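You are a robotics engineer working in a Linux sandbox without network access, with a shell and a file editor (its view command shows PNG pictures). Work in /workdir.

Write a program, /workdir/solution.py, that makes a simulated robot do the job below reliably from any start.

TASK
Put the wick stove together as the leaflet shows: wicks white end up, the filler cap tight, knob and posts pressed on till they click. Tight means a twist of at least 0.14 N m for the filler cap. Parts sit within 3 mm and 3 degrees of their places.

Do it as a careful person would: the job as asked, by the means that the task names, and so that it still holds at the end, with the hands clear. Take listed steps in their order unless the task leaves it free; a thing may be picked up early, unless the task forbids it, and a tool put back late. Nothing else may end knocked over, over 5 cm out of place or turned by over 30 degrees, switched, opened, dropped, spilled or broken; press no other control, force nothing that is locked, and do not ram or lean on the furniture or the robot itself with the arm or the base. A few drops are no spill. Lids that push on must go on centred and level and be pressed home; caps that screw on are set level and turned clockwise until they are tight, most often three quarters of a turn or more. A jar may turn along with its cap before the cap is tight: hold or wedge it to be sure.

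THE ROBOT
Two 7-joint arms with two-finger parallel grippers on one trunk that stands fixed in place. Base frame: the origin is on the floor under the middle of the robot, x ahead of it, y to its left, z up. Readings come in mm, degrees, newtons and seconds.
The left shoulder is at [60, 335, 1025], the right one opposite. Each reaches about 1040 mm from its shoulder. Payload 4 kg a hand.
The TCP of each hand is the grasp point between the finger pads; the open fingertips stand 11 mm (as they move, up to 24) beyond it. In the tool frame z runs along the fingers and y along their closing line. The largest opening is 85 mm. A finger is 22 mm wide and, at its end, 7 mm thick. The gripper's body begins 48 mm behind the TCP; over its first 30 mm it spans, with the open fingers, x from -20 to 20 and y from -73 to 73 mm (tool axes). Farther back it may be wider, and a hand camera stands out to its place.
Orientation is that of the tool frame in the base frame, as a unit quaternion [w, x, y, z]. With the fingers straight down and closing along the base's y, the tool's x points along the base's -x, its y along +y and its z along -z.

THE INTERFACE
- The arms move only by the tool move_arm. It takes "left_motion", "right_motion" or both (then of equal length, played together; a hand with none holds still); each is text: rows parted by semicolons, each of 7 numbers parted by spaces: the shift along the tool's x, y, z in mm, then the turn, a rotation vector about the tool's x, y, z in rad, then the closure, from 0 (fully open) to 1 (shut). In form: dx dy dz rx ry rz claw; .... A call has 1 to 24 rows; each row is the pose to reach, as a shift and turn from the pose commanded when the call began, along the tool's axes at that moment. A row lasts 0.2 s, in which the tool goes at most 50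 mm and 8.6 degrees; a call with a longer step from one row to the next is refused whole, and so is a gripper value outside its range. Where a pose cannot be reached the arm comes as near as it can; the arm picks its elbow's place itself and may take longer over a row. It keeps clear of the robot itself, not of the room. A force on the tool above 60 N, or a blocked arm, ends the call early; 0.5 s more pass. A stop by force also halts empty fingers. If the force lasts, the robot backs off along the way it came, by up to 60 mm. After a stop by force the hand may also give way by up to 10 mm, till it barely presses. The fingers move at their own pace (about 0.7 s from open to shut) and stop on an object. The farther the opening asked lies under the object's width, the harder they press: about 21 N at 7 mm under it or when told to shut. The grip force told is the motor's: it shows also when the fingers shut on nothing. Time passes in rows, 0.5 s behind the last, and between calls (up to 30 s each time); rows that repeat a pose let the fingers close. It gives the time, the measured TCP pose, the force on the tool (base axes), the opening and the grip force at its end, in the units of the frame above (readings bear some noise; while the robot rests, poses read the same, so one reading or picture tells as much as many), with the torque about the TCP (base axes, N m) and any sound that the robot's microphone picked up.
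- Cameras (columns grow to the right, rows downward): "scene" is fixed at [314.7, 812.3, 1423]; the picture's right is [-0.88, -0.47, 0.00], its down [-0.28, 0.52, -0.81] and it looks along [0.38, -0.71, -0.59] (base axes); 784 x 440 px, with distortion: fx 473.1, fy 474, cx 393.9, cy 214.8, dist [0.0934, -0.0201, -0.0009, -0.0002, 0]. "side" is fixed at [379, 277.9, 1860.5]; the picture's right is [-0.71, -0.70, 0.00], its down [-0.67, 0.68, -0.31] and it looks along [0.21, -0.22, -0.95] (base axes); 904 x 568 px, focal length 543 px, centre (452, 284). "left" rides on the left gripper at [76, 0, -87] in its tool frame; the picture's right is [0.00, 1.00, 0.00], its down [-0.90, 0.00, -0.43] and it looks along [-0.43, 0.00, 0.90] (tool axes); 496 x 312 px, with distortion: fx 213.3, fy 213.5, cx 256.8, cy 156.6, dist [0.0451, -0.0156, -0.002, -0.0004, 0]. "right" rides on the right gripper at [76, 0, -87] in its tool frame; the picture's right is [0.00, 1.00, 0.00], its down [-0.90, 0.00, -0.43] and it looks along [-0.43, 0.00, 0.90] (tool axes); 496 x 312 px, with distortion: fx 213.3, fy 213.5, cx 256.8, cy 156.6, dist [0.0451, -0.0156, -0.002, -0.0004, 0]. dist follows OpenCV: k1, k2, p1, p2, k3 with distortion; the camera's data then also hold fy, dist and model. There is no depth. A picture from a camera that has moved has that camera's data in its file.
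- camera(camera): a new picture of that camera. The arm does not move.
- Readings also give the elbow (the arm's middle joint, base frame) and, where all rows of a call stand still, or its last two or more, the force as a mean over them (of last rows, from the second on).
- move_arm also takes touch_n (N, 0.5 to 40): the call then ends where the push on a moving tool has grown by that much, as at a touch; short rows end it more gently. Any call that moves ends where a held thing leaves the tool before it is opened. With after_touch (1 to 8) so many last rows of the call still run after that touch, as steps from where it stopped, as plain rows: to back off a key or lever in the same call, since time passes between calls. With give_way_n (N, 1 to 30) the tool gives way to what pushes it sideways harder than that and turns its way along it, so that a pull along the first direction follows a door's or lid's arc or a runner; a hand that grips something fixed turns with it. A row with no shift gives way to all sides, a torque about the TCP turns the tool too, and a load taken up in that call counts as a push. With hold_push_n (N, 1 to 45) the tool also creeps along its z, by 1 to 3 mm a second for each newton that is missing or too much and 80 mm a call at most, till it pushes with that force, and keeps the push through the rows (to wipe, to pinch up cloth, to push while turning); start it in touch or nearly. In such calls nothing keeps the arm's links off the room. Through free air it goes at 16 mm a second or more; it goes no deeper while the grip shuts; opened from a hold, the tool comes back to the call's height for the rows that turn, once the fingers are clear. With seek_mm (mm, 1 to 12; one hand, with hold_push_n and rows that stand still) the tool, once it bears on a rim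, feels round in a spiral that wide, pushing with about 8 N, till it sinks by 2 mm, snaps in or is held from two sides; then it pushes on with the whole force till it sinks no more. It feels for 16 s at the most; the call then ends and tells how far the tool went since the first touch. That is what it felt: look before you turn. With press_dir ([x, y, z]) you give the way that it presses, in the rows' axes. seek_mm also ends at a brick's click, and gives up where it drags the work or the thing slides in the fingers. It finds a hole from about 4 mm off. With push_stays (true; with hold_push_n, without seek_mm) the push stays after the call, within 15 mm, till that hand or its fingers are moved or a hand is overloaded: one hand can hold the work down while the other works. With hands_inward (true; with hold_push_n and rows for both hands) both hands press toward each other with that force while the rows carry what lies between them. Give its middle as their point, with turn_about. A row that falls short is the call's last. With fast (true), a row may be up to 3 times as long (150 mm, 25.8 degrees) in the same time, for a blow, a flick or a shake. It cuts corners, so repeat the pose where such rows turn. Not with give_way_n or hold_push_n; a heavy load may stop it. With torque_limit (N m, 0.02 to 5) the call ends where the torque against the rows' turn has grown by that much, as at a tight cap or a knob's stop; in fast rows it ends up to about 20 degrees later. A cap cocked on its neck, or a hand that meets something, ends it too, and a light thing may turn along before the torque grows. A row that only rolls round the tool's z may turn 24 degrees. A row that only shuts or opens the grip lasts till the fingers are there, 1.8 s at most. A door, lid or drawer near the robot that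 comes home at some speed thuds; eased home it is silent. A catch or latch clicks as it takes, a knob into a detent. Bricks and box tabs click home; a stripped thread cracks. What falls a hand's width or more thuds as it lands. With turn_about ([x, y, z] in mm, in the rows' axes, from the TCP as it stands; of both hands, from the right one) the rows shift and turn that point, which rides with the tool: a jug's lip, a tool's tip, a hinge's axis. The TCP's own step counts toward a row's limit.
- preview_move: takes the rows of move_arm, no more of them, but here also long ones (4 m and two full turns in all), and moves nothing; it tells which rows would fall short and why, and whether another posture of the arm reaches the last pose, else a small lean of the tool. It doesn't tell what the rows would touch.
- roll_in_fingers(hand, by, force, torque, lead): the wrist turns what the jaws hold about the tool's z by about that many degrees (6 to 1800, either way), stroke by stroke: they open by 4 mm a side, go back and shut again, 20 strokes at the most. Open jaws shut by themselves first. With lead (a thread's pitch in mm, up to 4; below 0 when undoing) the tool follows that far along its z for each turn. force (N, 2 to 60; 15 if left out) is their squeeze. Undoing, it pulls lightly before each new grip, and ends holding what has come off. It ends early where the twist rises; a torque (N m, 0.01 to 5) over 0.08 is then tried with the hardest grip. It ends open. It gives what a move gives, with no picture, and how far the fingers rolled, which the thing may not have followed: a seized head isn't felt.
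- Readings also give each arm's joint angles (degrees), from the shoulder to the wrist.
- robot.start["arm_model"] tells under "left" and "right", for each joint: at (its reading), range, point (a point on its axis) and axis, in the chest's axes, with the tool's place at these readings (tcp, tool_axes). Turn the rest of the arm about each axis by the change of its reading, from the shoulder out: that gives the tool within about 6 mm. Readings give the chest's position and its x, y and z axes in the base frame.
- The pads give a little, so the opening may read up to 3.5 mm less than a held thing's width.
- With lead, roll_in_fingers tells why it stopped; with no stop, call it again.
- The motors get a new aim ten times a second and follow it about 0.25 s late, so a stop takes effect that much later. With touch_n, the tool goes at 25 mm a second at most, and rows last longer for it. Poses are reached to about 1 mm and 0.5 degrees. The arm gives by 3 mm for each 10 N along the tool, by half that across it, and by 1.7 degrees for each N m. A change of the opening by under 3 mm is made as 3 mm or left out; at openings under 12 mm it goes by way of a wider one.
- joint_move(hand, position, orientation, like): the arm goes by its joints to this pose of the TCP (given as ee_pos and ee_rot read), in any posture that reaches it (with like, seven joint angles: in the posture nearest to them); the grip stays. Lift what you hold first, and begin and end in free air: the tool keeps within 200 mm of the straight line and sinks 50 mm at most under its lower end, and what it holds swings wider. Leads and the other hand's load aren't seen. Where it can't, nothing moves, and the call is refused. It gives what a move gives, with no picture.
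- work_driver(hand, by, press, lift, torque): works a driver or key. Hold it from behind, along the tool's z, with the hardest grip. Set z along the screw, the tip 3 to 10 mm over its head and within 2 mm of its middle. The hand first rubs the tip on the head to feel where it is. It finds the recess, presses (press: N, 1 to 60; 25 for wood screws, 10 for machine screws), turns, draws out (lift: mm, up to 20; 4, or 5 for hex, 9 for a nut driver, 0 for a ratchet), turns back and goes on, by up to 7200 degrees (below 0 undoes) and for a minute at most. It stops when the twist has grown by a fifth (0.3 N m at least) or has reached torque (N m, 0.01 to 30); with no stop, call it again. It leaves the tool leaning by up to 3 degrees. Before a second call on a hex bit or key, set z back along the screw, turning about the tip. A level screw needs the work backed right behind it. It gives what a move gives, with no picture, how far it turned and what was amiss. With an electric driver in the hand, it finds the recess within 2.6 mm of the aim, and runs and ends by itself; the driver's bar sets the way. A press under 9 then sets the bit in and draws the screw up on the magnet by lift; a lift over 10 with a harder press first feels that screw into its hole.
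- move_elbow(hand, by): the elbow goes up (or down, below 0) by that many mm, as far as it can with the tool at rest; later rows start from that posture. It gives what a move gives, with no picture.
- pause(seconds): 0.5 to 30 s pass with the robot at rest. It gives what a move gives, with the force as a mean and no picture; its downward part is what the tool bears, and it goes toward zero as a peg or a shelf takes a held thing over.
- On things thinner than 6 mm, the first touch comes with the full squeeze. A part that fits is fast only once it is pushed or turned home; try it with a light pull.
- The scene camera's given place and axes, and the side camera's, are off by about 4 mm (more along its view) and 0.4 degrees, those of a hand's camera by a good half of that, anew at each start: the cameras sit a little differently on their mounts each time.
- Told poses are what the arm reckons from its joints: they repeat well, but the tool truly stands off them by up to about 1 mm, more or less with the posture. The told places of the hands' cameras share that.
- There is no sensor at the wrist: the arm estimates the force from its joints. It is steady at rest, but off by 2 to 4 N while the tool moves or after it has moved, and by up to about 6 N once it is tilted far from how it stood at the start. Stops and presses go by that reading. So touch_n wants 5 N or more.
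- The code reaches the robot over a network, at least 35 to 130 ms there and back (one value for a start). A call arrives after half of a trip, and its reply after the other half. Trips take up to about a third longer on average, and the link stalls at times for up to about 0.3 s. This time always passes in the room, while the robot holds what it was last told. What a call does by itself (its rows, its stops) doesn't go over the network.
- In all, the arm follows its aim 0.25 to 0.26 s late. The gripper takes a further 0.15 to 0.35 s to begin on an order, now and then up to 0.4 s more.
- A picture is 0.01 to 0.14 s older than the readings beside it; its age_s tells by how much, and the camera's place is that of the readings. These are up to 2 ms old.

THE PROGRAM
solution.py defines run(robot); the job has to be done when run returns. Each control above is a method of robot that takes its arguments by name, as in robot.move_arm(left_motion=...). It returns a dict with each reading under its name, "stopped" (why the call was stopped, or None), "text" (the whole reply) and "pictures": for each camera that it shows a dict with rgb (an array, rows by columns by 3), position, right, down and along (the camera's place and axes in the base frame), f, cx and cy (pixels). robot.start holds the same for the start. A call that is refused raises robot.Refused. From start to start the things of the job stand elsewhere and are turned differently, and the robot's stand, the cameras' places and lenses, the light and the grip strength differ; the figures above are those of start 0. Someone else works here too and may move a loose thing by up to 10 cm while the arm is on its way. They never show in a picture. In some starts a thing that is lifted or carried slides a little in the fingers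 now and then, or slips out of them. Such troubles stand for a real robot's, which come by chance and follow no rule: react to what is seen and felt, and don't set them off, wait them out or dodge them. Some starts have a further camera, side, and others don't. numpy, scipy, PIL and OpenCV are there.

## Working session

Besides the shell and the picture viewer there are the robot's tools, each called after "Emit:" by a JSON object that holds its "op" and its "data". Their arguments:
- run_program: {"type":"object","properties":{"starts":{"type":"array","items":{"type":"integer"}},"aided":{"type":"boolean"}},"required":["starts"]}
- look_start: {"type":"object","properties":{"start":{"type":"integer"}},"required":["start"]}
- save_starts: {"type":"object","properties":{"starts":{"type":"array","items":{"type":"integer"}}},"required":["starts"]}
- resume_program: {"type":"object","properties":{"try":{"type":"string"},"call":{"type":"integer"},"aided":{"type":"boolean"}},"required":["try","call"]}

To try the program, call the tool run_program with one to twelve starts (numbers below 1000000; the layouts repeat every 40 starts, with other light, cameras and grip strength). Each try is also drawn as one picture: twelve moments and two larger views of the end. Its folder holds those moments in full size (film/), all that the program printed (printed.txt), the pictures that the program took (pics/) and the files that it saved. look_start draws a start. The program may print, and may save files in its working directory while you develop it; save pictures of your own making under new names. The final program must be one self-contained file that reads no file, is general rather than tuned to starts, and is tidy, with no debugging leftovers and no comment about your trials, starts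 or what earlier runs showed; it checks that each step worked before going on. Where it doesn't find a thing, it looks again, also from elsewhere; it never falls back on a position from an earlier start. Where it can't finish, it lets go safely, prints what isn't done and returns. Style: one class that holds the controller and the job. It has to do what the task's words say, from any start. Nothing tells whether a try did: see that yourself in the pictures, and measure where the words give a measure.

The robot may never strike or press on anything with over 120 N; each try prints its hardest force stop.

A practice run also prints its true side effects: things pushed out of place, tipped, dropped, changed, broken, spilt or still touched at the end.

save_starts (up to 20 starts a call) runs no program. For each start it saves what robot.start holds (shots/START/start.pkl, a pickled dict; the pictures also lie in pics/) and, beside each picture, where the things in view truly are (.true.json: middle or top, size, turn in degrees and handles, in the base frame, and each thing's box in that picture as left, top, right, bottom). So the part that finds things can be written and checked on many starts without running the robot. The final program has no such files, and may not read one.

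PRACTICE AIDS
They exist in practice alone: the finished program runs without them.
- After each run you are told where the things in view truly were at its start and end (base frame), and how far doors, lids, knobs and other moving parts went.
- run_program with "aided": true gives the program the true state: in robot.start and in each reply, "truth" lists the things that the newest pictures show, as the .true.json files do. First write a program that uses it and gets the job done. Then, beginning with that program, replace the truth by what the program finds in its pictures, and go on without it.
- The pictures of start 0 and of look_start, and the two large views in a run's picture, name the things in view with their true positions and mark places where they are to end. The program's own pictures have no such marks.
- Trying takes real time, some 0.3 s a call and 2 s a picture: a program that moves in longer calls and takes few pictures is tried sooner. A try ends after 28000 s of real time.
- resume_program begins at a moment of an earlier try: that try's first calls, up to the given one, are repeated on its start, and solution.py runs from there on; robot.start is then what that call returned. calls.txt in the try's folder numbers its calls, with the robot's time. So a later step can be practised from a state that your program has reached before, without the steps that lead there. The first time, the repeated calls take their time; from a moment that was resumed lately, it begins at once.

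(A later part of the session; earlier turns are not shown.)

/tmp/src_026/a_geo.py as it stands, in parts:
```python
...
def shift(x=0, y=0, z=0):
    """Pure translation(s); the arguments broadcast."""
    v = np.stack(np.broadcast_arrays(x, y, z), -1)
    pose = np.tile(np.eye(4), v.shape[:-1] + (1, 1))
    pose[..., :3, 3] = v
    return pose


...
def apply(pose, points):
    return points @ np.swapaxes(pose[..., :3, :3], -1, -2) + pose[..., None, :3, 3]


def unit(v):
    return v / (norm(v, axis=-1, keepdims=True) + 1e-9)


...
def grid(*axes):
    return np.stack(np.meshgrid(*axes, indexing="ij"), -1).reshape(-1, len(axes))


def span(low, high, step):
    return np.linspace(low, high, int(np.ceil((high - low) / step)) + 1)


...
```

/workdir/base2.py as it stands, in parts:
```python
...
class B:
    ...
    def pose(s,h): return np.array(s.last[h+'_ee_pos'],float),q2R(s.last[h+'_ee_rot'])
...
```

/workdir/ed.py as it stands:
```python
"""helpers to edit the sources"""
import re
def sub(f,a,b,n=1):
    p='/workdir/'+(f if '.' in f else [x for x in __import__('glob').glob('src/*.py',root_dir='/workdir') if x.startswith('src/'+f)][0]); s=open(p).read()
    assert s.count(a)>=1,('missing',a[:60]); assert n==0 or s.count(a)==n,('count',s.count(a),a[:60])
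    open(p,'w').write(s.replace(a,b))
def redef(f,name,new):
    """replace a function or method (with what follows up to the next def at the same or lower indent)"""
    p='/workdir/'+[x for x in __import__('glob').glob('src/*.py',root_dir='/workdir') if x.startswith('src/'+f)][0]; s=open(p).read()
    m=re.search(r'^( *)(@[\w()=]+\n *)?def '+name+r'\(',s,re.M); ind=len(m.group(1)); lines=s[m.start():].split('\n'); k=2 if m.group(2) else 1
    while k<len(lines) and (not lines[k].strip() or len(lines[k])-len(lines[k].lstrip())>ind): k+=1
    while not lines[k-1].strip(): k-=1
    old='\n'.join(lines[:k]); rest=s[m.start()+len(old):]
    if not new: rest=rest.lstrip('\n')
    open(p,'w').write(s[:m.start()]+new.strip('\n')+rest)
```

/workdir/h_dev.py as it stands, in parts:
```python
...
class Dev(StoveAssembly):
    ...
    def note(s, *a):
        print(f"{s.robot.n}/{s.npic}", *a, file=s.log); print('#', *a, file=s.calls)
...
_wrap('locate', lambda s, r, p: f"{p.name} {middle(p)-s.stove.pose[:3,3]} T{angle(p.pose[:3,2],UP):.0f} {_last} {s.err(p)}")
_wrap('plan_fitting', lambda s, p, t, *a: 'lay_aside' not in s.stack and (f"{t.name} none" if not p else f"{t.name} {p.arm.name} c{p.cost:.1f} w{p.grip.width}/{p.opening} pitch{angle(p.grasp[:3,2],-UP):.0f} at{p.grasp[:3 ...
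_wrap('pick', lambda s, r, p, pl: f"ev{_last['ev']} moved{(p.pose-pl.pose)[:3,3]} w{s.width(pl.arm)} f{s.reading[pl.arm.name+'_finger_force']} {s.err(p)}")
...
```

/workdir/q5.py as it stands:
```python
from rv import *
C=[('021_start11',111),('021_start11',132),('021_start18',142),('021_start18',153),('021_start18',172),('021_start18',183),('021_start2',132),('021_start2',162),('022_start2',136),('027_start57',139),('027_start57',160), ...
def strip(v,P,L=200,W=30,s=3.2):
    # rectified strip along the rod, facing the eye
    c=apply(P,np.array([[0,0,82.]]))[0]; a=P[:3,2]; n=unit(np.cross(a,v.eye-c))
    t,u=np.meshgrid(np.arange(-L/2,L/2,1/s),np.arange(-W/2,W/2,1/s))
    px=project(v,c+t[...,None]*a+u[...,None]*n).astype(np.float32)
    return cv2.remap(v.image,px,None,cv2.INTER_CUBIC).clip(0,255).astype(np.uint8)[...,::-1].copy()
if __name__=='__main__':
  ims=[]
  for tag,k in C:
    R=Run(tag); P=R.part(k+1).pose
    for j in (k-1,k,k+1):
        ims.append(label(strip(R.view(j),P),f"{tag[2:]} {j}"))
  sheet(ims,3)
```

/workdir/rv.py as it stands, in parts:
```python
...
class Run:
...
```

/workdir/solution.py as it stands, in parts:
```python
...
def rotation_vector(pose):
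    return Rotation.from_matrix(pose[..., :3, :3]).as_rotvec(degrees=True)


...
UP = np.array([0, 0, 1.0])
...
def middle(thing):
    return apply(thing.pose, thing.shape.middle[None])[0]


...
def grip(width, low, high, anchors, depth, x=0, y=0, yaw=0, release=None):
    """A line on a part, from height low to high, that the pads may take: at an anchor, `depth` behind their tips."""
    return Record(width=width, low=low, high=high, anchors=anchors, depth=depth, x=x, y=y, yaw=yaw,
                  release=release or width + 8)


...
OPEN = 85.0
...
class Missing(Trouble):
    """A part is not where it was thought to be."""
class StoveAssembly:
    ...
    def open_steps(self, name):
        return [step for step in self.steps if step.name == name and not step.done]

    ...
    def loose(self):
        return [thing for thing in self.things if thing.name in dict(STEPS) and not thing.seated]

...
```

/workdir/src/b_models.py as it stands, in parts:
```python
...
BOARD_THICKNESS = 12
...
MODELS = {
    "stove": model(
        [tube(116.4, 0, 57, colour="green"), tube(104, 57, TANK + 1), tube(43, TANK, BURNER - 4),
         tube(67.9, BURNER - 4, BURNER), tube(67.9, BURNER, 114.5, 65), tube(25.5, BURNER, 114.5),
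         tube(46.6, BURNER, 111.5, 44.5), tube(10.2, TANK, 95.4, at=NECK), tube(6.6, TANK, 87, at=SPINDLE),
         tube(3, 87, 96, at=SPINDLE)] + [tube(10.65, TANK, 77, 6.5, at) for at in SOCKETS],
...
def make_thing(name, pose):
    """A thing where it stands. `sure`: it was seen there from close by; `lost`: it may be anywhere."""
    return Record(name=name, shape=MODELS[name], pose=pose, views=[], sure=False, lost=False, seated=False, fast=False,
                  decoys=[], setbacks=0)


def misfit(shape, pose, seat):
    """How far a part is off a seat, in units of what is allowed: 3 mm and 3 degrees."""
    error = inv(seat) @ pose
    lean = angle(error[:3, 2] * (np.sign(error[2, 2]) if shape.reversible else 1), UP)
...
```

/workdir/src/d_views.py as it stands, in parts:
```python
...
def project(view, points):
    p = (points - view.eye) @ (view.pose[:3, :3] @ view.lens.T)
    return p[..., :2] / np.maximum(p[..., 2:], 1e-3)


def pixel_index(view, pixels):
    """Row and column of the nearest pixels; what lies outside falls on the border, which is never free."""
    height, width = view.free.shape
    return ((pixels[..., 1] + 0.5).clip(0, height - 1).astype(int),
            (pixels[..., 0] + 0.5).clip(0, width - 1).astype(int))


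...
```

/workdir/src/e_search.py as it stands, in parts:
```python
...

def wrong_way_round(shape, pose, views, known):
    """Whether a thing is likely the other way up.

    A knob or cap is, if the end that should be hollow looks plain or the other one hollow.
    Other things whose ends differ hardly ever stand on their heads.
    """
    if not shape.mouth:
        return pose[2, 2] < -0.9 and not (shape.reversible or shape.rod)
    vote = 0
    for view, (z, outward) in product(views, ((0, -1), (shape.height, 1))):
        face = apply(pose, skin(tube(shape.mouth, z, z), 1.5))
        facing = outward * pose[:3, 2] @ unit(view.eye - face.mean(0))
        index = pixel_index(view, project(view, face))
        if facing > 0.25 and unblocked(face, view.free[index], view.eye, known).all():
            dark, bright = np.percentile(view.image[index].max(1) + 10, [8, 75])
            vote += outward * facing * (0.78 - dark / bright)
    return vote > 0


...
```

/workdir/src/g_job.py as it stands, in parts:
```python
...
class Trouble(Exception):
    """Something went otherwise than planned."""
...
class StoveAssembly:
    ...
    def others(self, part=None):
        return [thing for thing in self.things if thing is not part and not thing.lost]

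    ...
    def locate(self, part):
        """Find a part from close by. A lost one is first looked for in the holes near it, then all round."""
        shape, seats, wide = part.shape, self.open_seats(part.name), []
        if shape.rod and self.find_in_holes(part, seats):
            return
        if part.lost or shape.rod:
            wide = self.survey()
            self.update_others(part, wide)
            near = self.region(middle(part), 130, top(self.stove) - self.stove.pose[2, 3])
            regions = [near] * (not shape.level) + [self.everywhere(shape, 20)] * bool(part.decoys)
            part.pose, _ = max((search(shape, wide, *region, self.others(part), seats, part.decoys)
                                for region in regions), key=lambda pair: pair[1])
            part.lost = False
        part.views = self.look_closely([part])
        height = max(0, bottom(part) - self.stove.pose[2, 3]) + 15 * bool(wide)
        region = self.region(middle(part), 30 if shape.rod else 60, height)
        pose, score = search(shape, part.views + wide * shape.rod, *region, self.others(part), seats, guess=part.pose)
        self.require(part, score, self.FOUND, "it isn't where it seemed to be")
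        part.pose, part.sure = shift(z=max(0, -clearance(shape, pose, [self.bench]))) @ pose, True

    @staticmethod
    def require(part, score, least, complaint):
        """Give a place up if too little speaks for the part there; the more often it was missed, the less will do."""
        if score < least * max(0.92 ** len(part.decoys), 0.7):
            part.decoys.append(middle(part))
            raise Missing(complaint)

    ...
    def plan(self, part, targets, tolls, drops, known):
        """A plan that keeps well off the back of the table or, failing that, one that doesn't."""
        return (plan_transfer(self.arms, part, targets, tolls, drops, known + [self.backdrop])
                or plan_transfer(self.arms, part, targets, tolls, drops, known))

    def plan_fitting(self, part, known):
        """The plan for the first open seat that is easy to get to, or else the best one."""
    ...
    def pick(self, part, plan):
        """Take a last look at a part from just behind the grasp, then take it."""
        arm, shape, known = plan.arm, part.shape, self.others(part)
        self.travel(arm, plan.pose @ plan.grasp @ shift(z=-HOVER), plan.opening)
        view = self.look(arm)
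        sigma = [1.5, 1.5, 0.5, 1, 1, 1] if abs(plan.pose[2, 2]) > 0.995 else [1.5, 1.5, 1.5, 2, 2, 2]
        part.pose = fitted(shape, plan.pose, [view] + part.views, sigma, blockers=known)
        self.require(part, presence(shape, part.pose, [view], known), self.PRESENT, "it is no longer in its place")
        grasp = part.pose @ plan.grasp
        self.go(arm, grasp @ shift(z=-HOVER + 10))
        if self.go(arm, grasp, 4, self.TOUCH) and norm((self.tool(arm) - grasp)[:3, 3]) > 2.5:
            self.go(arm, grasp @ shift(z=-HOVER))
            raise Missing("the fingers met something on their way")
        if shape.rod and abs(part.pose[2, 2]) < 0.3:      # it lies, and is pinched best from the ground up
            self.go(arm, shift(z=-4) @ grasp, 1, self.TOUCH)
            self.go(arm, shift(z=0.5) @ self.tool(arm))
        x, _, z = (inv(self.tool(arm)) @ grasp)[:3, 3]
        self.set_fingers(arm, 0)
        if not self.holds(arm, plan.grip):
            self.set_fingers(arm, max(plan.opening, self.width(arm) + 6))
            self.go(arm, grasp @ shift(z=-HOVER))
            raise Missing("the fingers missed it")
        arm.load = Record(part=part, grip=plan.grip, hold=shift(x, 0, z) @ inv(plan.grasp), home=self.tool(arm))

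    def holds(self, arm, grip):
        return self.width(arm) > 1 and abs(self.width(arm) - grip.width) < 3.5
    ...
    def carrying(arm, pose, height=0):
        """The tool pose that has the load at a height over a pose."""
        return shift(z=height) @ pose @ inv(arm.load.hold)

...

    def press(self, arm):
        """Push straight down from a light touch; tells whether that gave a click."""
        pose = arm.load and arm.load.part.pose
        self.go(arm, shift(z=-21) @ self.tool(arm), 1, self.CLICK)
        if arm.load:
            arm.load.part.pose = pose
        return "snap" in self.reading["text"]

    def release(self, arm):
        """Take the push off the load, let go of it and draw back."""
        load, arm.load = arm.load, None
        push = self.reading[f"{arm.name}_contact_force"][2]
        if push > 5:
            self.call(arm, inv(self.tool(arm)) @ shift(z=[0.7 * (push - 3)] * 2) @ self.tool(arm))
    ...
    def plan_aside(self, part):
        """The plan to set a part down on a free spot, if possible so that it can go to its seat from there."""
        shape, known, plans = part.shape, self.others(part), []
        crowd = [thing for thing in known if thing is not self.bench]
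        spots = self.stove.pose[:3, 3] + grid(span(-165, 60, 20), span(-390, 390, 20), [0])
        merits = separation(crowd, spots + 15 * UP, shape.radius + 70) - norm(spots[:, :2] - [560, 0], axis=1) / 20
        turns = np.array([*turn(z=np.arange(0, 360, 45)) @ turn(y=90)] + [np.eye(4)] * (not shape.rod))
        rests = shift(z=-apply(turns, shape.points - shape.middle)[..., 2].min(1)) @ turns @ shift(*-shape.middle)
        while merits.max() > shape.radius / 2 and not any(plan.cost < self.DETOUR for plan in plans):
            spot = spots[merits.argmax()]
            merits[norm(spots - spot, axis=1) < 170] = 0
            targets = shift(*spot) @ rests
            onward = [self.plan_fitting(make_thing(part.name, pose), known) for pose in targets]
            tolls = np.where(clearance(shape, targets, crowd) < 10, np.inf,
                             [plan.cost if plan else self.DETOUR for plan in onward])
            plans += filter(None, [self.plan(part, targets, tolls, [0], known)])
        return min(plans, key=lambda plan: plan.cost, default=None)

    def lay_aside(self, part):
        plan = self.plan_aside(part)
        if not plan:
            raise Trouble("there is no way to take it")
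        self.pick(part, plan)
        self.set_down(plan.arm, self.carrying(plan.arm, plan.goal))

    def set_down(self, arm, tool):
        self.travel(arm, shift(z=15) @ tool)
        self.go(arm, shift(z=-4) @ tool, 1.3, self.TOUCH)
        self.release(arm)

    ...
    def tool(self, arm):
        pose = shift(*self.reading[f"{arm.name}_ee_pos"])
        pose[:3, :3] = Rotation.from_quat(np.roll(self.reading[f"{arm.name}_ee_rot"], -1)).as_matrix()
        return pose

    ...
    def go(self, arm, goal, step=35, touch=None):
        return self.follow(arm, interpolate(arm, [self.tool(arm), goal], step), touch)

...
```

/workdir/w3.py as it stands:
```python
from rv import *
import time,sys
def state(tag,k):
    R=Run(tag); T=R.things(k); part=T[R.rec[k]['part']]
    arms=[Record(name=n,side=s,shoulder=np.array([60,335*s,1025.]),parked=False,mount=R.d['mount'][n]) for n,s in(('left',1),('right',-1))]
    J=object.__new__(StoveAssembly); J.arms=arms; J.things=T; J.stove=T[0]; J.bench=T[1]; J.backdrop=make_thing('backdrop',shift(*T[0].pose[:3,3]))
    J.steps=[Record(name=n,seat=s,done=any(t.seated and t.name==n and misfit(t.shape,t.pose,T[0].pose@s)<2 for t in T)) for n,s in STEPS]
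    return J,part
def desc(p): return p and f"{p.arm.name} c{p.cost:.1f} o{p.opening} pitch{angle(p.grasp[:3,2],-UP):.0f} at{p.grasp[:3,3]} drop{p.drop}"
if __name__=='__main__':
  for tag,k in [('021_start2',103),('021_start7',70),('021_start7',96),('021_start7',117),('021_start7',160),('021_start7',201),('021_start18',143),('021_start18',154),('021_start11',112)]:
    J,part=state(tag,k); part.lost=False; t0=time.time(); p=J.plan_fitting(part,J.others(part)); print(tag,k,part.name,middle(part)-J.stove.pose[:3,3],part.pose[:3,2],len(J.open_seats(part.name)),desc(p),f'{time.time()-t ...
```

```bash
cd /workdir && cat > q2.py <<'EOF'
from ed import *
sub('g_','self.plan(part, targets, tolls, [0], known)','self.plan(part, targets, tolls, (0,) if shape.rod else (0, 4, 8), known)')
sub('g_','self.set_down(plan.arm, self.carrying(plan.arm, plan.goal))','self.set_down(plan.arm, self.carrying(plan.arm, plan.goal, plan.drop))')
EOF
python3 q2.py; cat > q4.py <<'EOF'
from w3 import *
for tag,k in (('027_start102',28),):
    J,part=state(tag,k); part.lost=False
    t0=time.time(); p=J.plan_fitting(part,J.others(part)); print(tag,k,part.name,desc(p),f'{time.time()-t0:.0f}s',flush=True)
    if not p:
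        t0=time.time(); p=J.plan_aside(part); print('   aside',desc(p),p and (p.goal[:3,3]-J.stove.pose[:3,3],p.goal[:3,2]),f'{time.time()-t0:.0f}s',flush=True)
import resource; print(resource.getrusage(0).ru_maxrss>>10)
EOF
python3 q4.py; grep -A14 "slipped" runs/022_start2/log.txt | head -20;  grep -h -B3 "lay_aside done" runs/02[2-6]*/log.txt | head -30
```

```text
027_start102 28 knob None 0s
   aside right c7.6 o42 pitch135 at[ -8.69   2.33 -12.58] drop8 (array([-90. , 381.5,  13. ]), array([0., 1., 0.])) 65s
170
43/13 TROUBLE bring>insert>travel it slipped out of the fingers {'ev': 0.4, 's': 0.49}
70/23  locate knob [-121.    83.6    8.7] T179 {'ev': 0.4, 's': 0.41} err[0.4 0.2 2. ] T179/180 cpu31
70/23  plan_fitting knob none
77/24   pick ev0.36 moved[-0.3  0.1 -1. ] w24.0 f39.8 err[0.1 0.4 1. ] T179/180
83/24  lay_aside done cpu14
91/26  locate knob [-165.2 -130.5   12.8] T90 {'ev': 0.36, 's': 0.39} err[ 1.  -0.6  1. ] T90/86
91/26  plan_fitting knob right c2.6 w26/42 pitch45 at[16.8  0.  18. ] drop0
98/27  pick ev0.35 moved[ 0.  -0.2 -2.1] w25.6 f39.9 err[ 1.  -0.9 -0.7] T87/86
102/28    sight hold[-0.4  0.  -0.3]r[0. 1. 0.] err[ 0.3 -0.2  0.8] T1/1
105/29   register [-0.1 -1.3 -0.7]r[-0.   0.2  0. ] err[-0.2 -0.8  0.6] T0/1
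107/29    tap True z89.0 F[-1.8, -1.5, -1.3]
108/29    ! ['heard: snap']
108/29  press True F[-0.2, -2.3, -0.9]
111/30  confirm ev0.35 misfit0.09 err[0.3 0.9 0.8] T0/0
121/32  locate filler cap [-104.7  443.2    2. ] T27 {'ev': 0.35, 's': 0.36} err[-0.5 -0.   1.1] T27/27
--
398/83 TROUBLE bring>insert>travel it slipped out of the fingers {'ev': 0.33, 's': 0.34}
426/93  locate inner chimney [-143.8 -468.7   30.6] T0 {'ev': 0.33, 's': 0.38} err[ 0.5 -0.1  1.8] T0/0 cpu30
426/93  plan_fitting inner chimney right c0.9 w58/74 pitch30 at[ 2.7 -1.6 75.4] drop0
433/94  pick ev0.32 moved[ 0.3  0.9 -0.8] w57.6 f40.2 err[0.7 0.5 1. ] T0/0
70/23  locate knob [-121.    83.6    8.7] T179 {'ev': 0.4, 's': 0.41} err[0.4 0.2 2. ] T179/180 cpu31
70/23  plan_fitting knob none
77/24   pick ev0.36 moved[-0.3  0.1 -1. ] w24.0 f39.8 err[0.1 0.4 1. ] T179/180
83/24  lay_aside done cpu14
--
260/55  locate wick [-195.9  181.8   51.8] T148 {'ev': 0.05, 's': 0.23} err[-2.5 -0.1  3.1] T148/31 cpu42
260/55  plan_fitting wick none
267/56   pick ev0.18 moved[ 2.1  0.2 -1.9] w7.6 f30.4 err[-0.9 -0.1  0.9] T149/31
274/56  lay_aside done cpu33
--
80/22  locate filler cap [-237.5  463.6   -4. ] T180 {'ev': 0.53, 's': 0.41} err[-0.7 -0.5 -0.1] T180/180 cpu7
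80/22  plan_fitting filler cap none
87/23   pick ev0.21 moved[ 0.  -0.   0.1] w29.1 f27.3 err[-0.5 -0.3  0.1] T180/180
94/23  lay_aside done cpu80
--
523/128  locate flame spreader [  1.1   1.1 185.9] T173 {'ev': 0.31, 's': 0.33} err[  1.2   0.7 -10.3] T173/0
523/128  plan_fitting flame spreader none
531/129   pick ev0.28 moved[-0.3 -0.4  0.1] w58.7 f29.7 err[  0.9   0.2 -10.3] T173/0
537/129  lay_aside done
--
77/22  locate filler cap [-243.7  460.4   -4. ] T180 {'ev': 0.48, 's': 0.36} err[0.3 0.6 0.2] T180/180 cpu6
77/22  plan_fitting filler cap none
84/23   pick ev0.2 moved[0.  0.  0.3] w30.0 f30.6 err[0.4 0.6 0.5] T180/180
91/23  lay_aside done cpu87
```

```bash
cd /workdir && cat > q2.py <<'EOF'
from ed import *
sub('g_','''        spots = self.stove.pose[:3, 3] + grid(span(-165, 60, 20), span(-390, 390, 20), [0])
''','''        spots = self.stove.pose[:3, 3] + np.r_[grid(span(-160, 60, 20), span(-380, 360, 20), [0]),
                                               grid(span(-160, 60, 20), span(-580, -520, 20), [-BOARD_THICKNESS])]
''')
sub('e_','''def wrong_way_round(''','''def glint(pose, views):
    """How much the brightest spot near a post's pin outshines what lies before and behind it along the axis."""
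    total = 0
    for view in views:
        across = unit(np.cross(pose[:3, 2], view.eye - pose[:3, 3]))
        spots = apply(pose, grid([0], [0], range(148, 171))) + np.arange(-4, 5)[:, None, None] * across
        index = pixel_index(view, project(view, spots))
        runs = np.lib.stride_tricks.sliding_window_view(np.log(view.image[index].mean(-1) + 30), 13, axis=1)
        total += view.free[index].all() * (runs[..., 6] - np.maximum(runs[..., :6].min(-1), runs[..., 7:].min(-1))).max()
    return total


def wrong_way_round(''')
EOF
python3 q2.py; python3 q4.py;  cat > q6.py <<'EOF'
from q5 import *
WRONG={('021_start18',142),('027_start57',160)}|{('027_start57',k) for k in (297,307,317,327)}
for tag,k in C+[('027_start57',k) for k in (149,307,317,327,337)]:
    if tag=='021_start2': continue
    R=Run(tag); 
    if k+1 not in R.rec: continue
    t=R.part(k+1); P=t.pose; V=[R.view(j) for j in (k-1,k)]; W=[R.view(j) for j in range(k-9,k-1)]
    if (tag,k) in WRONG: P=P@t.shape.flip
    print(f"{tag} {k}", [f"{glint(P,v):.2f}/{glint(P@t.shape.flip,v):.2f}" for v in (V,W)])
EOF
python3 q6.py
```

```text
027_start102 28 knob None 0s
   aside right c7.4 o42 pitch150 at[ -9.84   5.68 -10.68] drop8 (array([ -66.01, -526.01,    1.  ]), array([0.71, 0.71, 0.  ])) 50s
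168
021_start11 111 ['0.65/0.18', '1.06/1.33']
021_start11 132 ['1.08/0.38', '0.73/0.88']
021_start18 142 ['0.52/0.20', '1.41/0.38']
021_start18 153 ['1.29/0.25', '1.23/1.20']
021_start18 172 ['1.24/0.26', '1.07/0.77']
021_start18 183 ['0.99/0.38', '1.04/1.26']
022_start2 136 ['1.00/0.79', '1.69/1.71']
027_start57 139 ['0.66/0.39', '0.72/1.70']
027_start57 160 ['1.34/0.44', '1.15/0.40']
027_start57 180 ['0.44/0.18', '0.96/0.42']
027_start57 191 ['0.64/0.11', '0.52/0.93']
027_start57 221 ['1.15/0.42', '1.20/1.38']
027_start57 297 ['0.40/0.24', '2.01/0.73']
027_start57 149 ['0.60/0.41', '0.63/1.58']
027_start57 307 ['0.39/0.35', '2.01/0.84']
027_start57 317 ['0.37/0.25', '1.86/0.70']
027_start57 327 ['0.47/0.32', '1.95/0.95']
```

```bash
cd /workdir && cat > q2.py <<'EOF'
from ed import *
redef('e_','glint','''
def glint(pose, view):
    """How much the brightest spot near a post's pin outshines what lies before and behind it along the axis."""
    across = unit(np.cross(pose[:3, 2], view.eye - pose[:3, 3]))
    pixels = project(view, apply(pose, grid([0], [0], range(148, 171))) + np.arange(-4, 5)[:, None, None] * across)
    grey = cv2.remap(view.image, pixels.astype(np.float32), None, cv2.INTER_LINEAR).mean(-1)
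    runs = np.lib.stride_tricks.sliding_window_view(np.log(grey + 30), 13, axis=1)
    excess = runs[..., 6] - np.maximum(runs[..., :6].min(-1), runs[..., 7:].min(-1))
    return excess.max() * view.free[pixel_index(view, pixels)].all()
''')
sub('g_','''        self.require(part, score, self.FOUND, "it isn't where it seemed to be")
        part.pose, part.sure''','''        self.require(part, score, self.FOUND, "it isn't where it seemed to be")
        if part.name == "post" and abs(pose[2, 2]) < 0.9:
            pose = max(pose, pose @ shape.flip,
                       key=lambda one: sum(glint(one, view) for view in part.views) + one[:3, 2] @ part.heading)
        part.pose, part.sure''')
sub('b_','''    """A thing where it stands. `sure`: it was seen there from close by; `lost`: it may be anywhere."""
    return Record(name=name, shape=MODELS[name], pose=pose, views=[], sure=False, lost=False, seated=False, fast=False,
                  decoys=[], setbacks=0)''','''    """A thing where it stands.

    sure: it was seen there from close by      lost: it may be anywhere
    seated: its step is done                   fast: it has clicked
    decoys: where it was looked for in vain    heading: which way its top points, if that was found out by feel
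    """
    return Record(name=name, shape=MODELS[name], pose=pose, views=[], sure=False, lost=False, seated=False, fast=False,
                  decoys=[], heading=np.zeros(3), setbacks=0)''')
redef('g_','press','''
    def press(self, arm):
        """Push straight down from a light touch; tells whether that gave a click."""
        load, pose = arm.load, arm.load and arm.load.part.pose
        firm = self.go(arm, shift(z=-21) @ self.tool(arm), 1, self.CLICK)
        clicked = "snap" in self.reading["text"]
        if load:
            load.part.pose, heading = pose, (load.home @ load.hold)[:3, 2]
            if firm and not clicked and load.part.shape.rod and heading[2] < 0.9:
                load.part.heading = -heading
                raise Trouble("it is the wrong way up")
        return clicked
''')
sub('g_','''        arm.load = Record(part=part, grip=plan.grip, hold=shift(x, 0, z) @ inv(plan.grasp), home=self.tool(arm))
''','''        arm.load = Record(part=part, grip=plan.grip, hold=shift(x, 0, z) @ inv(plan.grasp), home=self.tool(arm))
        part.heading = np.zeros(3)
''')
EOF
python3 q2.py; sed -i 's/glint(P,v)/sum(glint(P,x) for x in v)/; s/glint(P@t.shape.flip,v)/sum(glint(P@t.shape.flip,x) for x in v)/; s/for v in (V,W)/for v in (V,)/' q6.py; python3 q6.py | tr '\n' ' '
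```

```text
021_start11 111 ['0.45/0.08'] 021_start11 132 ['0.94/0.09'] 021_start18 142 ['0.32/0.13'] 021_start18 153 ['1.30/0.07'] 021_start18 172 ['1.18/0.10'] 021_start18 183 ['0.64/0.12'] 022_start2 136 ['0.86/0.53'] 027_start57 139 ['0.57/0.15'] 027_start57 160 ['1.18/0.12'] 027_start57 180 ['0.39/0.15'] 027_start57 191 ['0.53/0.07'] 027_start57 221 ['1.10/0.24'] 027_start57 297 ['0.37/0.10'] 027_start57 149 ['0.47/0.21'] 027_start57 307 ['0.33/0.07'] 027_start57 317 ['0.31/0.06'] 027_start57 327 ['0.41/0.08'] 
```

```bash
cd /workdir && cat > h_drop.py <<'EOF'


# ================================================================== practice only: drop things on purpose
class Drop(Dev):
    def __init__(s, robot):
        super().__init__(robot)
        s.rng = np.random.default_rng(int(abs(robot.start['left_ee_pos'][0] * 1000 + robot.start['right_ee_pos'][1] * 10))); s.left = None
        wicks = [st for st in s.steps if st.name == 'wick']
        for st in wicks[3:]: s.steps.remove(st)
    def pick(s, part, plan):
        super().pick(part, plan)
        first = not getattr(part, 'dropped', False); part.dropped = True
        s.left = int(s.rng.integers(3, 9)) if first and s.rng.random() < (0.6 if part.name in ('heat shield', 'pan support', 'outer chimney') else 1) else None
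    def call(s, arm, steps, **o):
        if s.left is None or not arm.load or o: return super().call(arm, steps, **o)
        if s.left >= len(steps) - 1:
            s.left -= len(steps) - 1; return super().call(arm, steps, **o)
        n, s.left = max(s.left - 1, 0), None; steps = steps[:n + 4]; load = arm.load
        claw = np.where(np.arange(len(steps)) >= n, 1 - (load.grip.width + 14) / OPEN, 1.0)
        rows = np.c_[steps[:, :3, 3], np.radians(rotation_vector(steps)), claw]
        s.reading = s.robot.move_arm(**{f"{arm.name}_motion": "; ".join(" ".join(f"{v:.4f}" for v in row) for row in rows)})
        load.part.pose = s.tool(arm) @ load.hold; load.part.lost = True; arm.load = None; arm.parked = False; arm.opening = load.grip.width + 14
        s.note('DROP', load.part.name, middle(load.part) - s.stove.pose[:3, 3])
        raise Missing("it slipped out of the fingers")
    def complete(s, name):
        s.ATTEMPTS = 6
        try: super().complete(name)
        except Trouble as e:
            s.note('GAVE UP', name); print('GAVE UP', name); s.steps.remove(s.open_steps(name)[0])
            bad = max((t for t in s.loose() if t.name == name), key=lambda t: t.setbacks); s.things = [t for t in s.things if t is not bad]
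            for a, b in (('inner chimney', 'flame spreader'), ('post', 'pan support')):
                if name == a: s.steps = [st for st in s.steps if st.name != b]
Dev = Drop
EOF
cat > build.sh <<'EOF'
#!/bin/sh
cd /workdir
if [ "$1" = final ]; then cat src/*.py > solution.py; elif [ "$1" = drop ]; then cat src/*.py h_dev.py h_drop.py > solution.py; else cat src/*.py h_dev.py > solution.py; fi
python -c "import ast;ast.parse(open('solution.py').read())" && wc -l solution.py
EOF
sed -i "s/^_wrap('plan_fitting', lambda s, p, t, \*a: 'lay_aside' not in s.stack/_wrap('plan_aside', lambda s, p, t: 'none' if not p else f\"{p.arm.name} c{p.cost:.1f} o{p.opening} pitch{angle(p.grasp[:3,2],-UP):.0f} at{p.grasp[:3,3]} to{p.goal[:3,3]-s.stove.pose[:3,3]} drop{p.drop}\")\n&/" h_dev.py; grep -n "plan_aside" h_dev.py; awk 'length>120{print FILENAME":"FNR": "length}' src/*.py; ./build.sh drop
```

```text
67:_wrap('plan_aside', lambda s, p, t: 'none' if not p else f"{p.arm.name} c{p.cost:.1f} o{p.opening} pitch{angle(p.grasp[:3,2],-UP):.0f} at{p.grasp[:3,3]} to{p.goal[:3,3]-s.stove.pose[:3,3]} drop{p.drop}")
1856 solution.py
```

Emit:
{"op": "run_program", "data": {"starts": [121,123,125,130,132,136,140,146], "aided": true}}

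```text
start 121: the program crashed; ended at 0 s after 0 calls; force stops 0; side effects: none; picture: runs/028_start121/film.png
truly, at the start (base frame, mm): stove wick middle [434.0, 270.0, 774.0], turned -90.0 degrees; stove wick middle [434.0, 234.0, 774.0], turned -90.0 degrees; stove wick middle [434.0, 198.0, 774.0], turned -90.0 degrees; stove wick middle [434.0, 162.0, 774.0], turned -90.0 degrees; stove wick middle [474.0, 270.0, 774.0], turned -90.0 degrees; stove wick middle [474.0, 234.0, 774.0], turned -90.0 degrees; stove wick middle [474.0, 198.0, 774.0], turned -90.0 degrees; stove wick middle [474.0, 162.0, 774.0], turned -90.0 degrees; inner chimney middle [446.0, -44.0, 784.0], turned 94.0 degrees; outer chimney middle [621.0, -219.0, 787.0], turned 115.0 degrees; heat shield middle [649.0, -398.0, 794.0], turned 12.0 degrees; flame spreader middle [492.0, -446.0, 755.0], turned 140.0 degrees; pan support middle [668.0, 243.0, 752.0], turned 111.0 degrees; filler cap middle [404.0, 408.0, 750.0], turned -47.0 degrees; wick knob middle [456.0, 52.0, 750.0], turned -168.0 degrees; support post middle [554.0, -330.0, 824.0], turned -90.0 degrees
truly, at the end (base frame, mm): stove wick middle [434.0, 270.0, 774.0], turned -90.0 degrees; stove wick middle [434.0, 234.0, 774.0], turned -90.0 degrees; stove wick middle [434.0, 198.0, 774.0], turned -90.0 degrees; stove wick middle [434.0, 162.0, 774.0], turned -90.0 degrees; stove wick middle [474.0, 270.0, 774.0], turned -90.0 degrees; stove wick middle [474.0, 234.0, 774.0], turned -90.0 degrees; stove wick middle [474.0, 198.0, 774.0], turned -90.0 degrees; stove wick middle [474.0, 162.0, 774.0], turned -90.0 degrees; inner chimney middle [446.0, -44.0, 784.0], turned 94.0 degrees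; outer chimney middle [621.0, -219.0, 787.0], turned 115.0 degrees; heat shield middle [649.0, -398.0, 794.0], turned 12.0 degrees; flame spreader middle [492.0, -446.0, 755.0], turned 140.0 degrees; pan support middle [668.0, 243.0, 752.0], turned 111.0 degrees; filler cap middle [404.0, 408.0, 750.0], turned -47.0 degrees; wick knob middle [456.0, 52.0, 750.0], turned -168.0 degrees; support post middle [554.0, -330.0, 824.0], turned -90.0 degrees
Traceback (most recent call last):
  File "solution.py", line 1819, in run
    s = Dev(robot); t0 = time.time()
  File "solution.py", line 1832, in __init__
    for st in wicks[3:]: s.steps.remove(st)
                         ~~~~~~~~~~~~~~^^^^
ValueError: The truth value of an array with more than one element is ambiguous. Use a.any() or a.all()

start 123: the program crashed; ended at 0 s after 0 calls; force stops 0; side effects: none; picture: runs/028_start123/film.png
truly, at the start (base frame, mm): stove wick middle [484.0, 270.0, 774.0], turned -90.0 degrees; stove wick middle [484.0, 234.0, 774.0], turned -90.0 degrees; stove wick middle [484.0, 198.0, 774.0], turned -90.0 degrees; stove wick middle [484.0, 162.0, 774.0], turned -90.0 degrees; stove wick middle [524.0, 270.0, 774.0], turned -90.0 degrees; stove wick middle [524.0, 234.0, 774.0], turned -90.0 degrees; stove wick middle [524.0, 198.0, 774.0], turned -90.0 degrees; stove wick middle [524.0, 162.0, 774.0], turned -90.0 degrees; inner chimney middle [568.0, -479.0, 778.0], turned -125.0 degrees; outer chimney middle [778.0, -278.0, 787.0], turned -9.0 degrees; heat shield middle [702.0, -435.0, 794.0], turned 79.0 degrees; flame spreader middle [487.0, -68.0, 755.0], turned -153.0 degrees; pan support middle [707.0, 331.0, 752.0], turned 134.0 degrees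; filler cap middle [524.0, 363.0, 750.0], turned -51.0 degrees; wick knob middle [501.0, 23.0, 750.0], turned 11.0 degrees; support post middle [604.0, -330.0, 824.0], turned -90.0 degrees
truly, at the end (base frame, mm): stove wick middle [484.0, 270.0, 774.0], turned -90.0 degrees; stove wick middle [484.0, 234.0, 774.0], turned -90.0 degrees; stove wick middle [484.0, 198.0, 774.0], turned -90.0 degrees; stove wick middle [484.0, 162.0, 774.0], turned -90.0 degrees; stove wick middle [524.0, 270.0, 774.0], turned -90.0 degrees; stove wick middle [524.0, 234.0, 774.0], turned -90.0 degrees; stove wick middle [524.0, 198.0, 774.0], turned -90.0 degrees; stove wick middle [524.0, 162.0, 774.0], turned -90.0 degrees; inner chimney middle [568.0, -479.0, 778.0], turned -125.0 degrees; outer chimney middle [778.0, -278.0, 787.0], turned -9.0 degrees; heat shield middle [702.0, -435.0, 794.0], turned 79.0 degrees; flame spreader middle [487.0, -68.0, 755.0], turned -153.0 degrees; pan support middle [707.0, 331.0, 752.0], turned 134.0 degrees; filler cap middle [524.0, 363.0, 750.0], turned -51.0 degrees; wick knob middle [501.0, 23.0, 750.0], turned 11.0 degrees; support post middle [604.0, -330.0, 824.0], turned -90.0 degrees
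Traceback (most recent call last):
  File "solution.py", line 1819, in run
    s = Dev(robot); t0 = time.time()
  File "solution.py", line 1832, in __init__
    for st in wicks[3:]: s.steps.remove(st)
                         ~~~~~~~~~~~~~~^^^^
ValueError: The truth value of an array with more than one element is ambiguous. Use a.any() or a.all()

start 125: the program crashed; ended at 0 s after 0 calls; force stops 0; side effects: none; picture: runs/028_start125/film.png
truly, at the start (base frame, mm): stove wick middle [434.0, 420.0, 774.0], turned -90.0 degrees; stove wick middle [434.0, 384.0, 774.0], turned -90.0 degrees; stove wick middle [434.0, 348.0, 774.0], turned -90.0 degrees; stove wick middle [434.0, 312.0, 774.0], turned -90.0 degrees; stove wick middle [474.0, 420.0, 774.0], turned -90.0 degrees; stove wick middle [474.0, 384.0, 774.0], turned -90.0 degrees; stove wick middle [474.0, 348.0, 774.0], turned -90.0 degrees; stove wick middle [474.0, 312.0, 774.0], turned -90.0 degrees; inner chimney middle [516.0, -48.0, 784.0], turned -6.0 degrees; outer chimney middle [708.0, -76.0, 787.0], turned -17.0 degrees; heat shield middle [669.0, -215.0, 794.0], turned -90.0 degrees; flame spreader middle [424.0, -178.0, 755.0], turned -95.0 degrees; pan support middle [646.0, 488.0, 752.0], turned 143.0 degrees; filler cap middle [445.0, 467.0, 750.0], turned -84.0 degrees; wick knob middle [427.0, -310.0, 743.0], turned -176.0 degrees; support post middle [554.0, -180.0, 824.0], turned -90.0 degrees
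truly, at the end (base frame, mm): stove wick middle [434.0, 420.0, 774.0], turned -90.0 degrees; stove wick middle [434.0, 384.0, 774.0], turned -90.0 degrees; stove wick middle [434.0, 348.0, 774.0], turned -90.0 degrees; stove wick middle [434.0, 312.0, 774.0], turned -90.0 degrees; stove wick middle [474.0, 420.0, 774.0], turned -90.0 degrees; stove wick middle [474.0, 384.0, 774.0], turned -90.0 degrees; stove wick middle [474.0, 348.0, 774.0], turned -90.0 degrees; stove wick middle [474.0, 312.0, 774.0], turned -90.0 degrees; inner chimney middle [516.0, -48.0, 784.0], turned -6.0 degrees; outer chimney middle [708.0, -76.0, 787.0], turned -17.0 degrees; heat shield middle [669.0, -215.0, 794.0], turned -90.0 degrees; flame spreader middle [424.0, -178.0, 755.0], turned -95.0 degrees; pan support middle [646.0, 488.0, 752.0], turned 143.0 degrees; filler cap middle [445.0, 467.0, 750.0], turned -84.0 degrees; wick knob middle [427.0, -310.0, 743.0], turned -176.0 degrees; support post middle [554.0, -180.0, 824.0], turned -90.0 degrees
Traceback (most recent call last):
  File "solution.py", line 1819, in run
    s = Dev(robot); t0 = time.time()
  File "solution.py", line 1832, in __init__
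    for st in wicks[3:]: s.steps.remove(st)
                         ~~~~~~~~~~~~~~^^^^
ValueError: The truth value of an array with more than one element is ambiguous. Use a.any() or a.all()

start 130: the program crashed; ended at 0 s after 0 calls; force stops 0; side effects: none; picture: runs/028_start130/film.png
truly, at the start (base frame, mm): stove wick middle [384.0, 270.0, 774.0], turned -90.0 degrees; stove wick middle [384.0, 234.0, 774.0], turned -90.0 degrees; stove wick middle [384.0, 198.0, 774.0], turned -90.0 degrees; stove wick middle [384.0, 162.0, 774.0], turned -90.0 degrees; stove wick middle [424.0, 270.0, 774.0], turned -90.0 degrees; stove wick middle [424.0, 234.0, 774.0], turned -90.0 degrees; stove wick middle [424.0, 198.0, 774.0], turned -90.0 degrees; stove wick middle [424.0, 162.0, 774.0], turned -90.0 degrees; inner chimney middle [450.0, -434.0, 784.0], turned 175.0 degrees; outer chimney middle [657.0, -214.0, 787.0], turned -1.0 degrees; heat shield middle [595.0, -422.0, 794.0], turned 98.0 degrees; flame spreader middle [431.0, -292.0, 755.0], turned -54.0 degrees; pan support middle [615.0, 261.0, 752.0], turned -15.0 degrees; filler cap middle [443.0, 391.0, 750.0], turned 43.0 degrees; wick knob middle [558.0, -224.0, 750.0], turned -92.0 degrees; support post middle [504.0, -330.0, 824.0], turned -90.0 degrees
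truly, at the end (base frame, mm): stove wick middle [384.0, 270.0, 774.0], turned -90.0 degrees; stove wick middle [384.0, 234.0, 774.0], turned -90.0 degrees; stove wick middle [384.0, 198.0, 774.0], turned -90.0 degrees; stove wick middle [384.0, 162.0, 774.0], turned -90.0 degrees; stove wick middle [424.0, 270.0, 774.0], turned -90.0 degrees; stove wick middle [424.0, 234.0, 774.0], turned -90.0 degrees; stove wick middle [424.0, 198.0, 774.0], turned -90.0 degrees; stove wick middle [424.0, 162.0, 774.0], turned -90.0 degrees; inner chimney middle [450.0, -434.0, 784.0], turned 175.0 degrees; outer chimney middle [657.0, -214.0, 787.0], turned -1.0 degrees; heat shield middle [595.0, -422.0, 794.0], turned 98.0 degrees; flame spreader middle [431.0, -292.0, 755.0], turned -54.0 degrees; pan support middle [615.0, 261.0, 752.0], turned -15.0 degrees; filler cap middle [443.0, 391.0, 750.0], turned 43.0 degrees; wick knob middle [558.0, -224.0, 750.0], turned -92.0 degrees; support post middle [504.0, -330.0, 824.0], turned -90.0 degrees
Traceback (most recent call last):
  File "solution.py", line 1819, in run
    s = Dev(robot); t0 = time.time()
  File "solution.py", line 1832, in __init__
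    for st in wicks[3:]: s.steps.remove(st)
                         ~~~~~~~~~~~~~~^^^^
ValueError: The truth value of an array with more than one element is ambiguous. Use a.any() or a.all()

start 132: the program crashed; ended at 0 s after 0 calls; force stops 0; side effects: none; picture: runs/028_start132/film.png
truly, at the start (base frame, mm): stove wick middle [534.0, 420.0, 774.0], turned -90.0 degrees; stove wick middle [534.0, 384.0, 774.0], turned -90.0 degrees; stove wick middle [534.0, 348.0, 774.0], turned -90.0 degrees; stove wick middle [534.0, 312.0, 774.0], turned -90.0 degrees; stove wick middle [574.0, 420.0, 774.0], turned -90.0 degrees; stove wick middle [574.0, 384.0, 774.0], turned -90.0 degrees; stove wick middle [574.0, 348.0, 774.0], turned -90.0 degrees; stove wick middle [574.0, 312.0, 774.0], turned -90.0 degrees; inner chimney middle [498.0, 80.0, 784.0], turned -161.0 degrees; outer chimney middle [845.0, -90.0, 787.0], turned 115.0 degrees; heat shield middle [752.0, -329.0, 791.0], turned 84.0 degrees; flame spreader middle [582.0, -247.0, 755.0], turned 87.0 degrees; pan support middle [758.0, 477.0, 752.0], turned 108.0 degrees; filler cap middle [514.0, 555.0, 750.0], turned -147.0 degrees; wick knob middle [517.0, 201.0, 750.0], turned -176.0 degrees; support post middle [654.0, -180.0, 824.0], turned -90.0 degrees
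truly, at the end (base frame, mm): stove wick middle [534.0, 420.0, 774.0], turned -90.0 degrees; stove wick middle [534.0, 384.0, 774.0], turned -90.0 degrees; stove wick middle [534.0, 348.0, 774.0], turned -90.0 degrees; stove wick middle [534.0, 312.0, 774.0], turned -90.0 degrees; stove wick middle [574.0, 420.0, 774.0], turned -90.0 degrees; stove wick middle [574.0, 384.0, 774.0], turned -90.0 degrees; stove wick middle [574.0, 348.0, 774.0], turned -90.0 degrees; stove wick middle [574.0, 312.0, 774.0], turned -90.0 degrees; inner chimney middle [498.0, 80.0, 784.0], turned -161.0 degrees; outer chimney middle [845.0, -90.0, 787.0], turned 115.0 degrees; heat shield middle [752.0, -329.0, 791.0], turned 84.0 degrees; flame spreader middle [582.0, -247.0, 755.0], turned 87.0 degrees; pan support middle [758.0, 477.0, 752.0], turned 108.0 degrees; filler cap middle [514.0, 555.0, 750.0], turned -147.0 degrees; wick knob middle [517.0, 201.0, 750.0], turned -176.0 degrees; support post middle [654.0, -180.0, 824.0], turned -90.0 degrees
Traceback (most recent call last):
  File "solution.py", line 1819, in run
    s = Dev(robot); t0 = time.time()
  File "solution.py", line 1832, in __init__
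    for st in wicks[3:]: s.steps.remove(st)
                         ~~~~~~~~~~~~~~^^^^
ValueError: The truth value of an array with more than one element is ambiguous. Use a.any() or a.all()

start 136: the program crashed; ended at 0 s after 0 calls; force stops 0; side effects: none; picture: runs/028_start136/film.png
truly, at the start (base frame, mm): stove wick middle [484.0, 320.0, 774.0], turned -90.0 degrees; stove wick middle [484.0, 284.0, 774.0], turned -90.0 degrees; stove wick middle [484.0, 248.0, 774.0], turned -90.0 degrees; stove wick middle [484.0, 212.0, 774.0], turned -90.0 degrees; stove wick middle [524.0, 320.0, 774.0], turned -90.0 degrees; stove wick middle [524.0, 284.0, 774.0], turned -90.0 degrees; stove wick middle [524.0, 248.0, 774.0], turned -90.0 degrees; stove wick middle [524.0, 212.0, 774.0], turned -90.0 degrees; inner chimney middle [444.0, -49.0, 784.0], turned -66.0 degrees; outer chimney middle [606.0, -175.0, 787.0], turned 73.0 degrees; heat shield middle [719.0, -315.0, 794.0], turned -90.0 degrees; flame spreader middle [451.0, -274.0, 755.0], turned -147.0 degrees; pan support middle [708.0, 337.0, 752.0], turned 1.0 degrees; filler cap middle [511.0, 442.0, 750.0], turned -166.0 degrees; wick knob middle [441.0, -186.0, 750.0], turned -169.0 degrees; support post middle [604.0, -280.0, 824.0], turned -90.0 degrees
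truly, at the end (base frame, mm): stove wick middle [484.0, 320.0, 774.0], turned -90.0 degrees; stove wick middle [484.0, 284.0, 774.0], turned -90.0 degrees; stove wick middle [484.0, 248.0, 774.0], turned -90.0 degrees; stove wick middle [484.0, 212.0, 774.0], turned -90.0 degrees; stove wick middle [524.0, 320.0, 774.0], turned -90.0 degrees; stove wick middle [524.0, 284.0, 774.0], turned -90.0 degrees; stove wick middle [524.0, 248.0, 774.0], turned -90.0 degrees; stove wick middle [524.0, 212.0, 774.0], turned -90.0 degrees; inner chimney middle [444.0, -49.0, 784.0], turned -66.0 degrees; outer chimney middle [606.0, -175.0, 787.0], turned 73.0 degrees; heat shield middle [719.0, -315.0, 794.0], turned -90.0 degrees; flame spreader middle [451.0, -274.0, 755.0], turned -147.0 degrees; pan support middle [708.0, 337.0, 752.0], turned 1.0 degrees; filler cap middle [511.0, 442.0, 750.0], turned -166.0 degrees; wick knob middle [441.0, -186.0, 750.0], turned -169.0 degrees; support post middle [604.0, -280.0, 824.0], turned -90.0 degrees
Traceback (most recent call last):
  File "solution.py", line 1819, in run
    s = Dev(robot); t0 = time.time()
  File "solution.py", line 1832, in __init__
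    for st in wicks[3:]: s.steps.remove(st)
                         ~~~~~~~~~~~~~~^^^^
ValueError: The truth value of an array with more than one element is ambiguous. Use a.any() or a.all()

start 140: the program crashed; ended at 0 s after 0 calls; force stops 0; side effects: none; picture: runs/028_start140/film.png
truly, at the start (base frame, mm): stove wick middle [484.0, 370.0, 774.0], turned -90.0 degrees; stove wick middle [484.0, 334.0, 774.0], turned -90.0 degrees; stove wick middle [484.0, 298.0, 774.0], turned -90.0 degrees; stove wick middle [484.0, 262.0, 774.0], turned -90.0 degrees; stove wick middle [524.0, 370.0, 774.0], turned -90.0 degrees; stove wick middle [524.0, 334.0, 774.0], turned -90.0 degrees; stove wick middle [524.0, 298.0, 774.0], turned -90.0 degrees; stove wick middle [524.0, 262.0, 774.0], turned -90.0 degrees; inner chimney middle [466.0, -98.0, 784.0], turned -79.0 degrees; outer chimney middle [766.0, -124.0, 787.0], turned -2.0 degrees; heat shield middle [719.0, -265.0, 794.0], turned -90.0 degrees; flame spreader middle [445.0, -274.0, 755.0], turned 29.0 degrees; pan support middle [669.0, 363.0, 752.0], turned 16.0 degrees; filler cap middle [476.0, 493.0, 750.0], turned -146.0 degrees; wick knob middle [528.0, -317.0, 750.0], turned 55.0 degrees; support post middle [604.0, -230.0, 824.0], turned -90.0 degrees
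truly, at the end (base frame, mm): stove wick middle [484.0, 370.0, 774.0], turned -90.0 degrees; stove wick middle [484.0, 334.0, 774.0], turned -90.0 degrees; stove wick middle [484.0, 298.0, 774.0], turned -90.0 degrees; stove wick middle [484.0, 262.0, 774.0], turned -90.0 degrees; stove wick middle [524.0, 370.0, 774.0], turned -90.0 degrees; stove wick middle [524.0, 334.0, 774.0], turned -90.0 degrees; stove wick middle [524.0, 298.0, 774.0], turned -90.0 degrees; stove wick middle [524.0, 262.0, 774.0], turned -90.0 degrees; inner chimney middle [466.0, -98.0, 784.0], turned -79.0 degrees; outer chimney middle [766.0, -124.0, 787.0], turned -2.0 degrees; heat shield middle [719.0, -265.0, 794.0], turned -90.0 degrees; flame spreader middle [445.0, -274.0, 755.0], turned 29.0 degrees; pan support middle [669.0, 363.0, 752.0], turned 16.0 degrees; filler cap middle [476.0, 493.0, 750.0], turned -146.0 degrees; wick knob middle [528.0, -317.0, 750.0], turned 55.0 degrees; support post middle [604.0, -230.0, 824.0], turned -90.0 degrees
Traceback (most recent call last):
  File "solution.py", line 1819, in run
    s = Dev(robot); t0 = time.time()
  File "solution.py", line 1832, in __init__
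    for st in wicks[3:]: s.steps.remove(st)
                         ~~~~~~~~~~~~~~^^^^
ValueError: The truth value of an array with more than one element is ambiguous. Use a.any() or a.all()

start 146: the program crashed; ended at 0 s after 0 calls; force stops 0; side effects: none; picture: runs/028_start146/film.png
truly, at the start (base frame, mm): stove wick middle [434.0, 320.0, 774.0], turned -90.0 degrees; stove wick middle [434.0, 284.0, 774.0], turned -90.0 degrees; stove wick middle [434.0, 248.0, 774.0], turned -90.0 degrees; stove wick middle [434.0, 212.0, 774.0], turned -90.0 degrees; stove wick middle [474.0, 320.0, 774.0], turned -90.0 degrees; stove wick middle [474.0, 284.0, 774.0], turned -90.0 degrees; stove wick middle [474.0, 248.0, 774.0], turned -90.0 degrees; stove wick middle [474.0, 212.0, 774.0], turned -90.0 degrees; inner chimney middle [423.0, -286.0, 784.0], turned 169.0 degrees; outer chimney middle [684.0, -170.0, 787.0], turned -90.0 degrees; heat shield middle [669.0, -315.0, 794.0], turned -90.0 degrees; flame spreader middle [403.0, -73.0, 755.0], turned -54.0 degrees; pan support middle [629.0, 305.0, 752.0], turned -90.0 degrees; filler cap middle [434.0, 447.0, 750.0], turned -72.0 degrees; wick knob middle [532.0, -206.0, 750.0], turned 76.0 degrees; support post middle [554.0, -280.0, 824.0], turned -90.0 degrees
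truly, at the end (base frame, mm): stove wick middle [434.0, 320.0, 774.0], turned -90.0 degrees; stove wick middle [434.0, 284.0, 774.0], turned -90.0 degrees; stove wick middle [434.0, 248.0, 774.0], turned -90.0 degrees; stove wick middle [434.0, 212.0, 774.0], turned -90.0 degrees; stove wick middle [474.0, 320.0, 774.0], turned -90.0 degrees; stove wick middle [474.0, 284.0, 774.0], turned -90.0 degrees; stove wick middle [474.0, 248.0, 774.0], turned -90.0 degrees; stove wick middle [474.0, 212.0, 774.0], turned -90.0 degrees; inner chimney middle [423.0, -286.0, 784.0], turned 169.0 degrees; outer chimney middle [684.0, -170.0, 787.0], turned -90.0 degrees; heat shield middle [669.0, -315.0, 794.0], turned -90.0 degrees; flame spreader middle [403.0, -73.0, 755.0], turned -54.0 degrees; pan support middle [629.0, 305.0, 752.0], turned -90.0 degrees; filler cap middle [434.0, 447.0, 750.0], turned -72.0 degrees; wick knob middle [532.0, -206.0, 750.0], turned 76.0 degrees; support post middle [554.0, -280.0, 824.0], turned -90.0 degrees
Traceback (most recent call last):
  File "solution.py", line 1819, in run
    s = Dev(robot); t0 = time.time()
  File "solution.py", line 1832, in __init__
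    for st in wicks[3:]: s.steps.remove(st)
                         ~~~~~~~~~~~~~~^^^^
ValueError: The truth value of an array with more than one element is ambiguous. Use a.any() or a.all()
```

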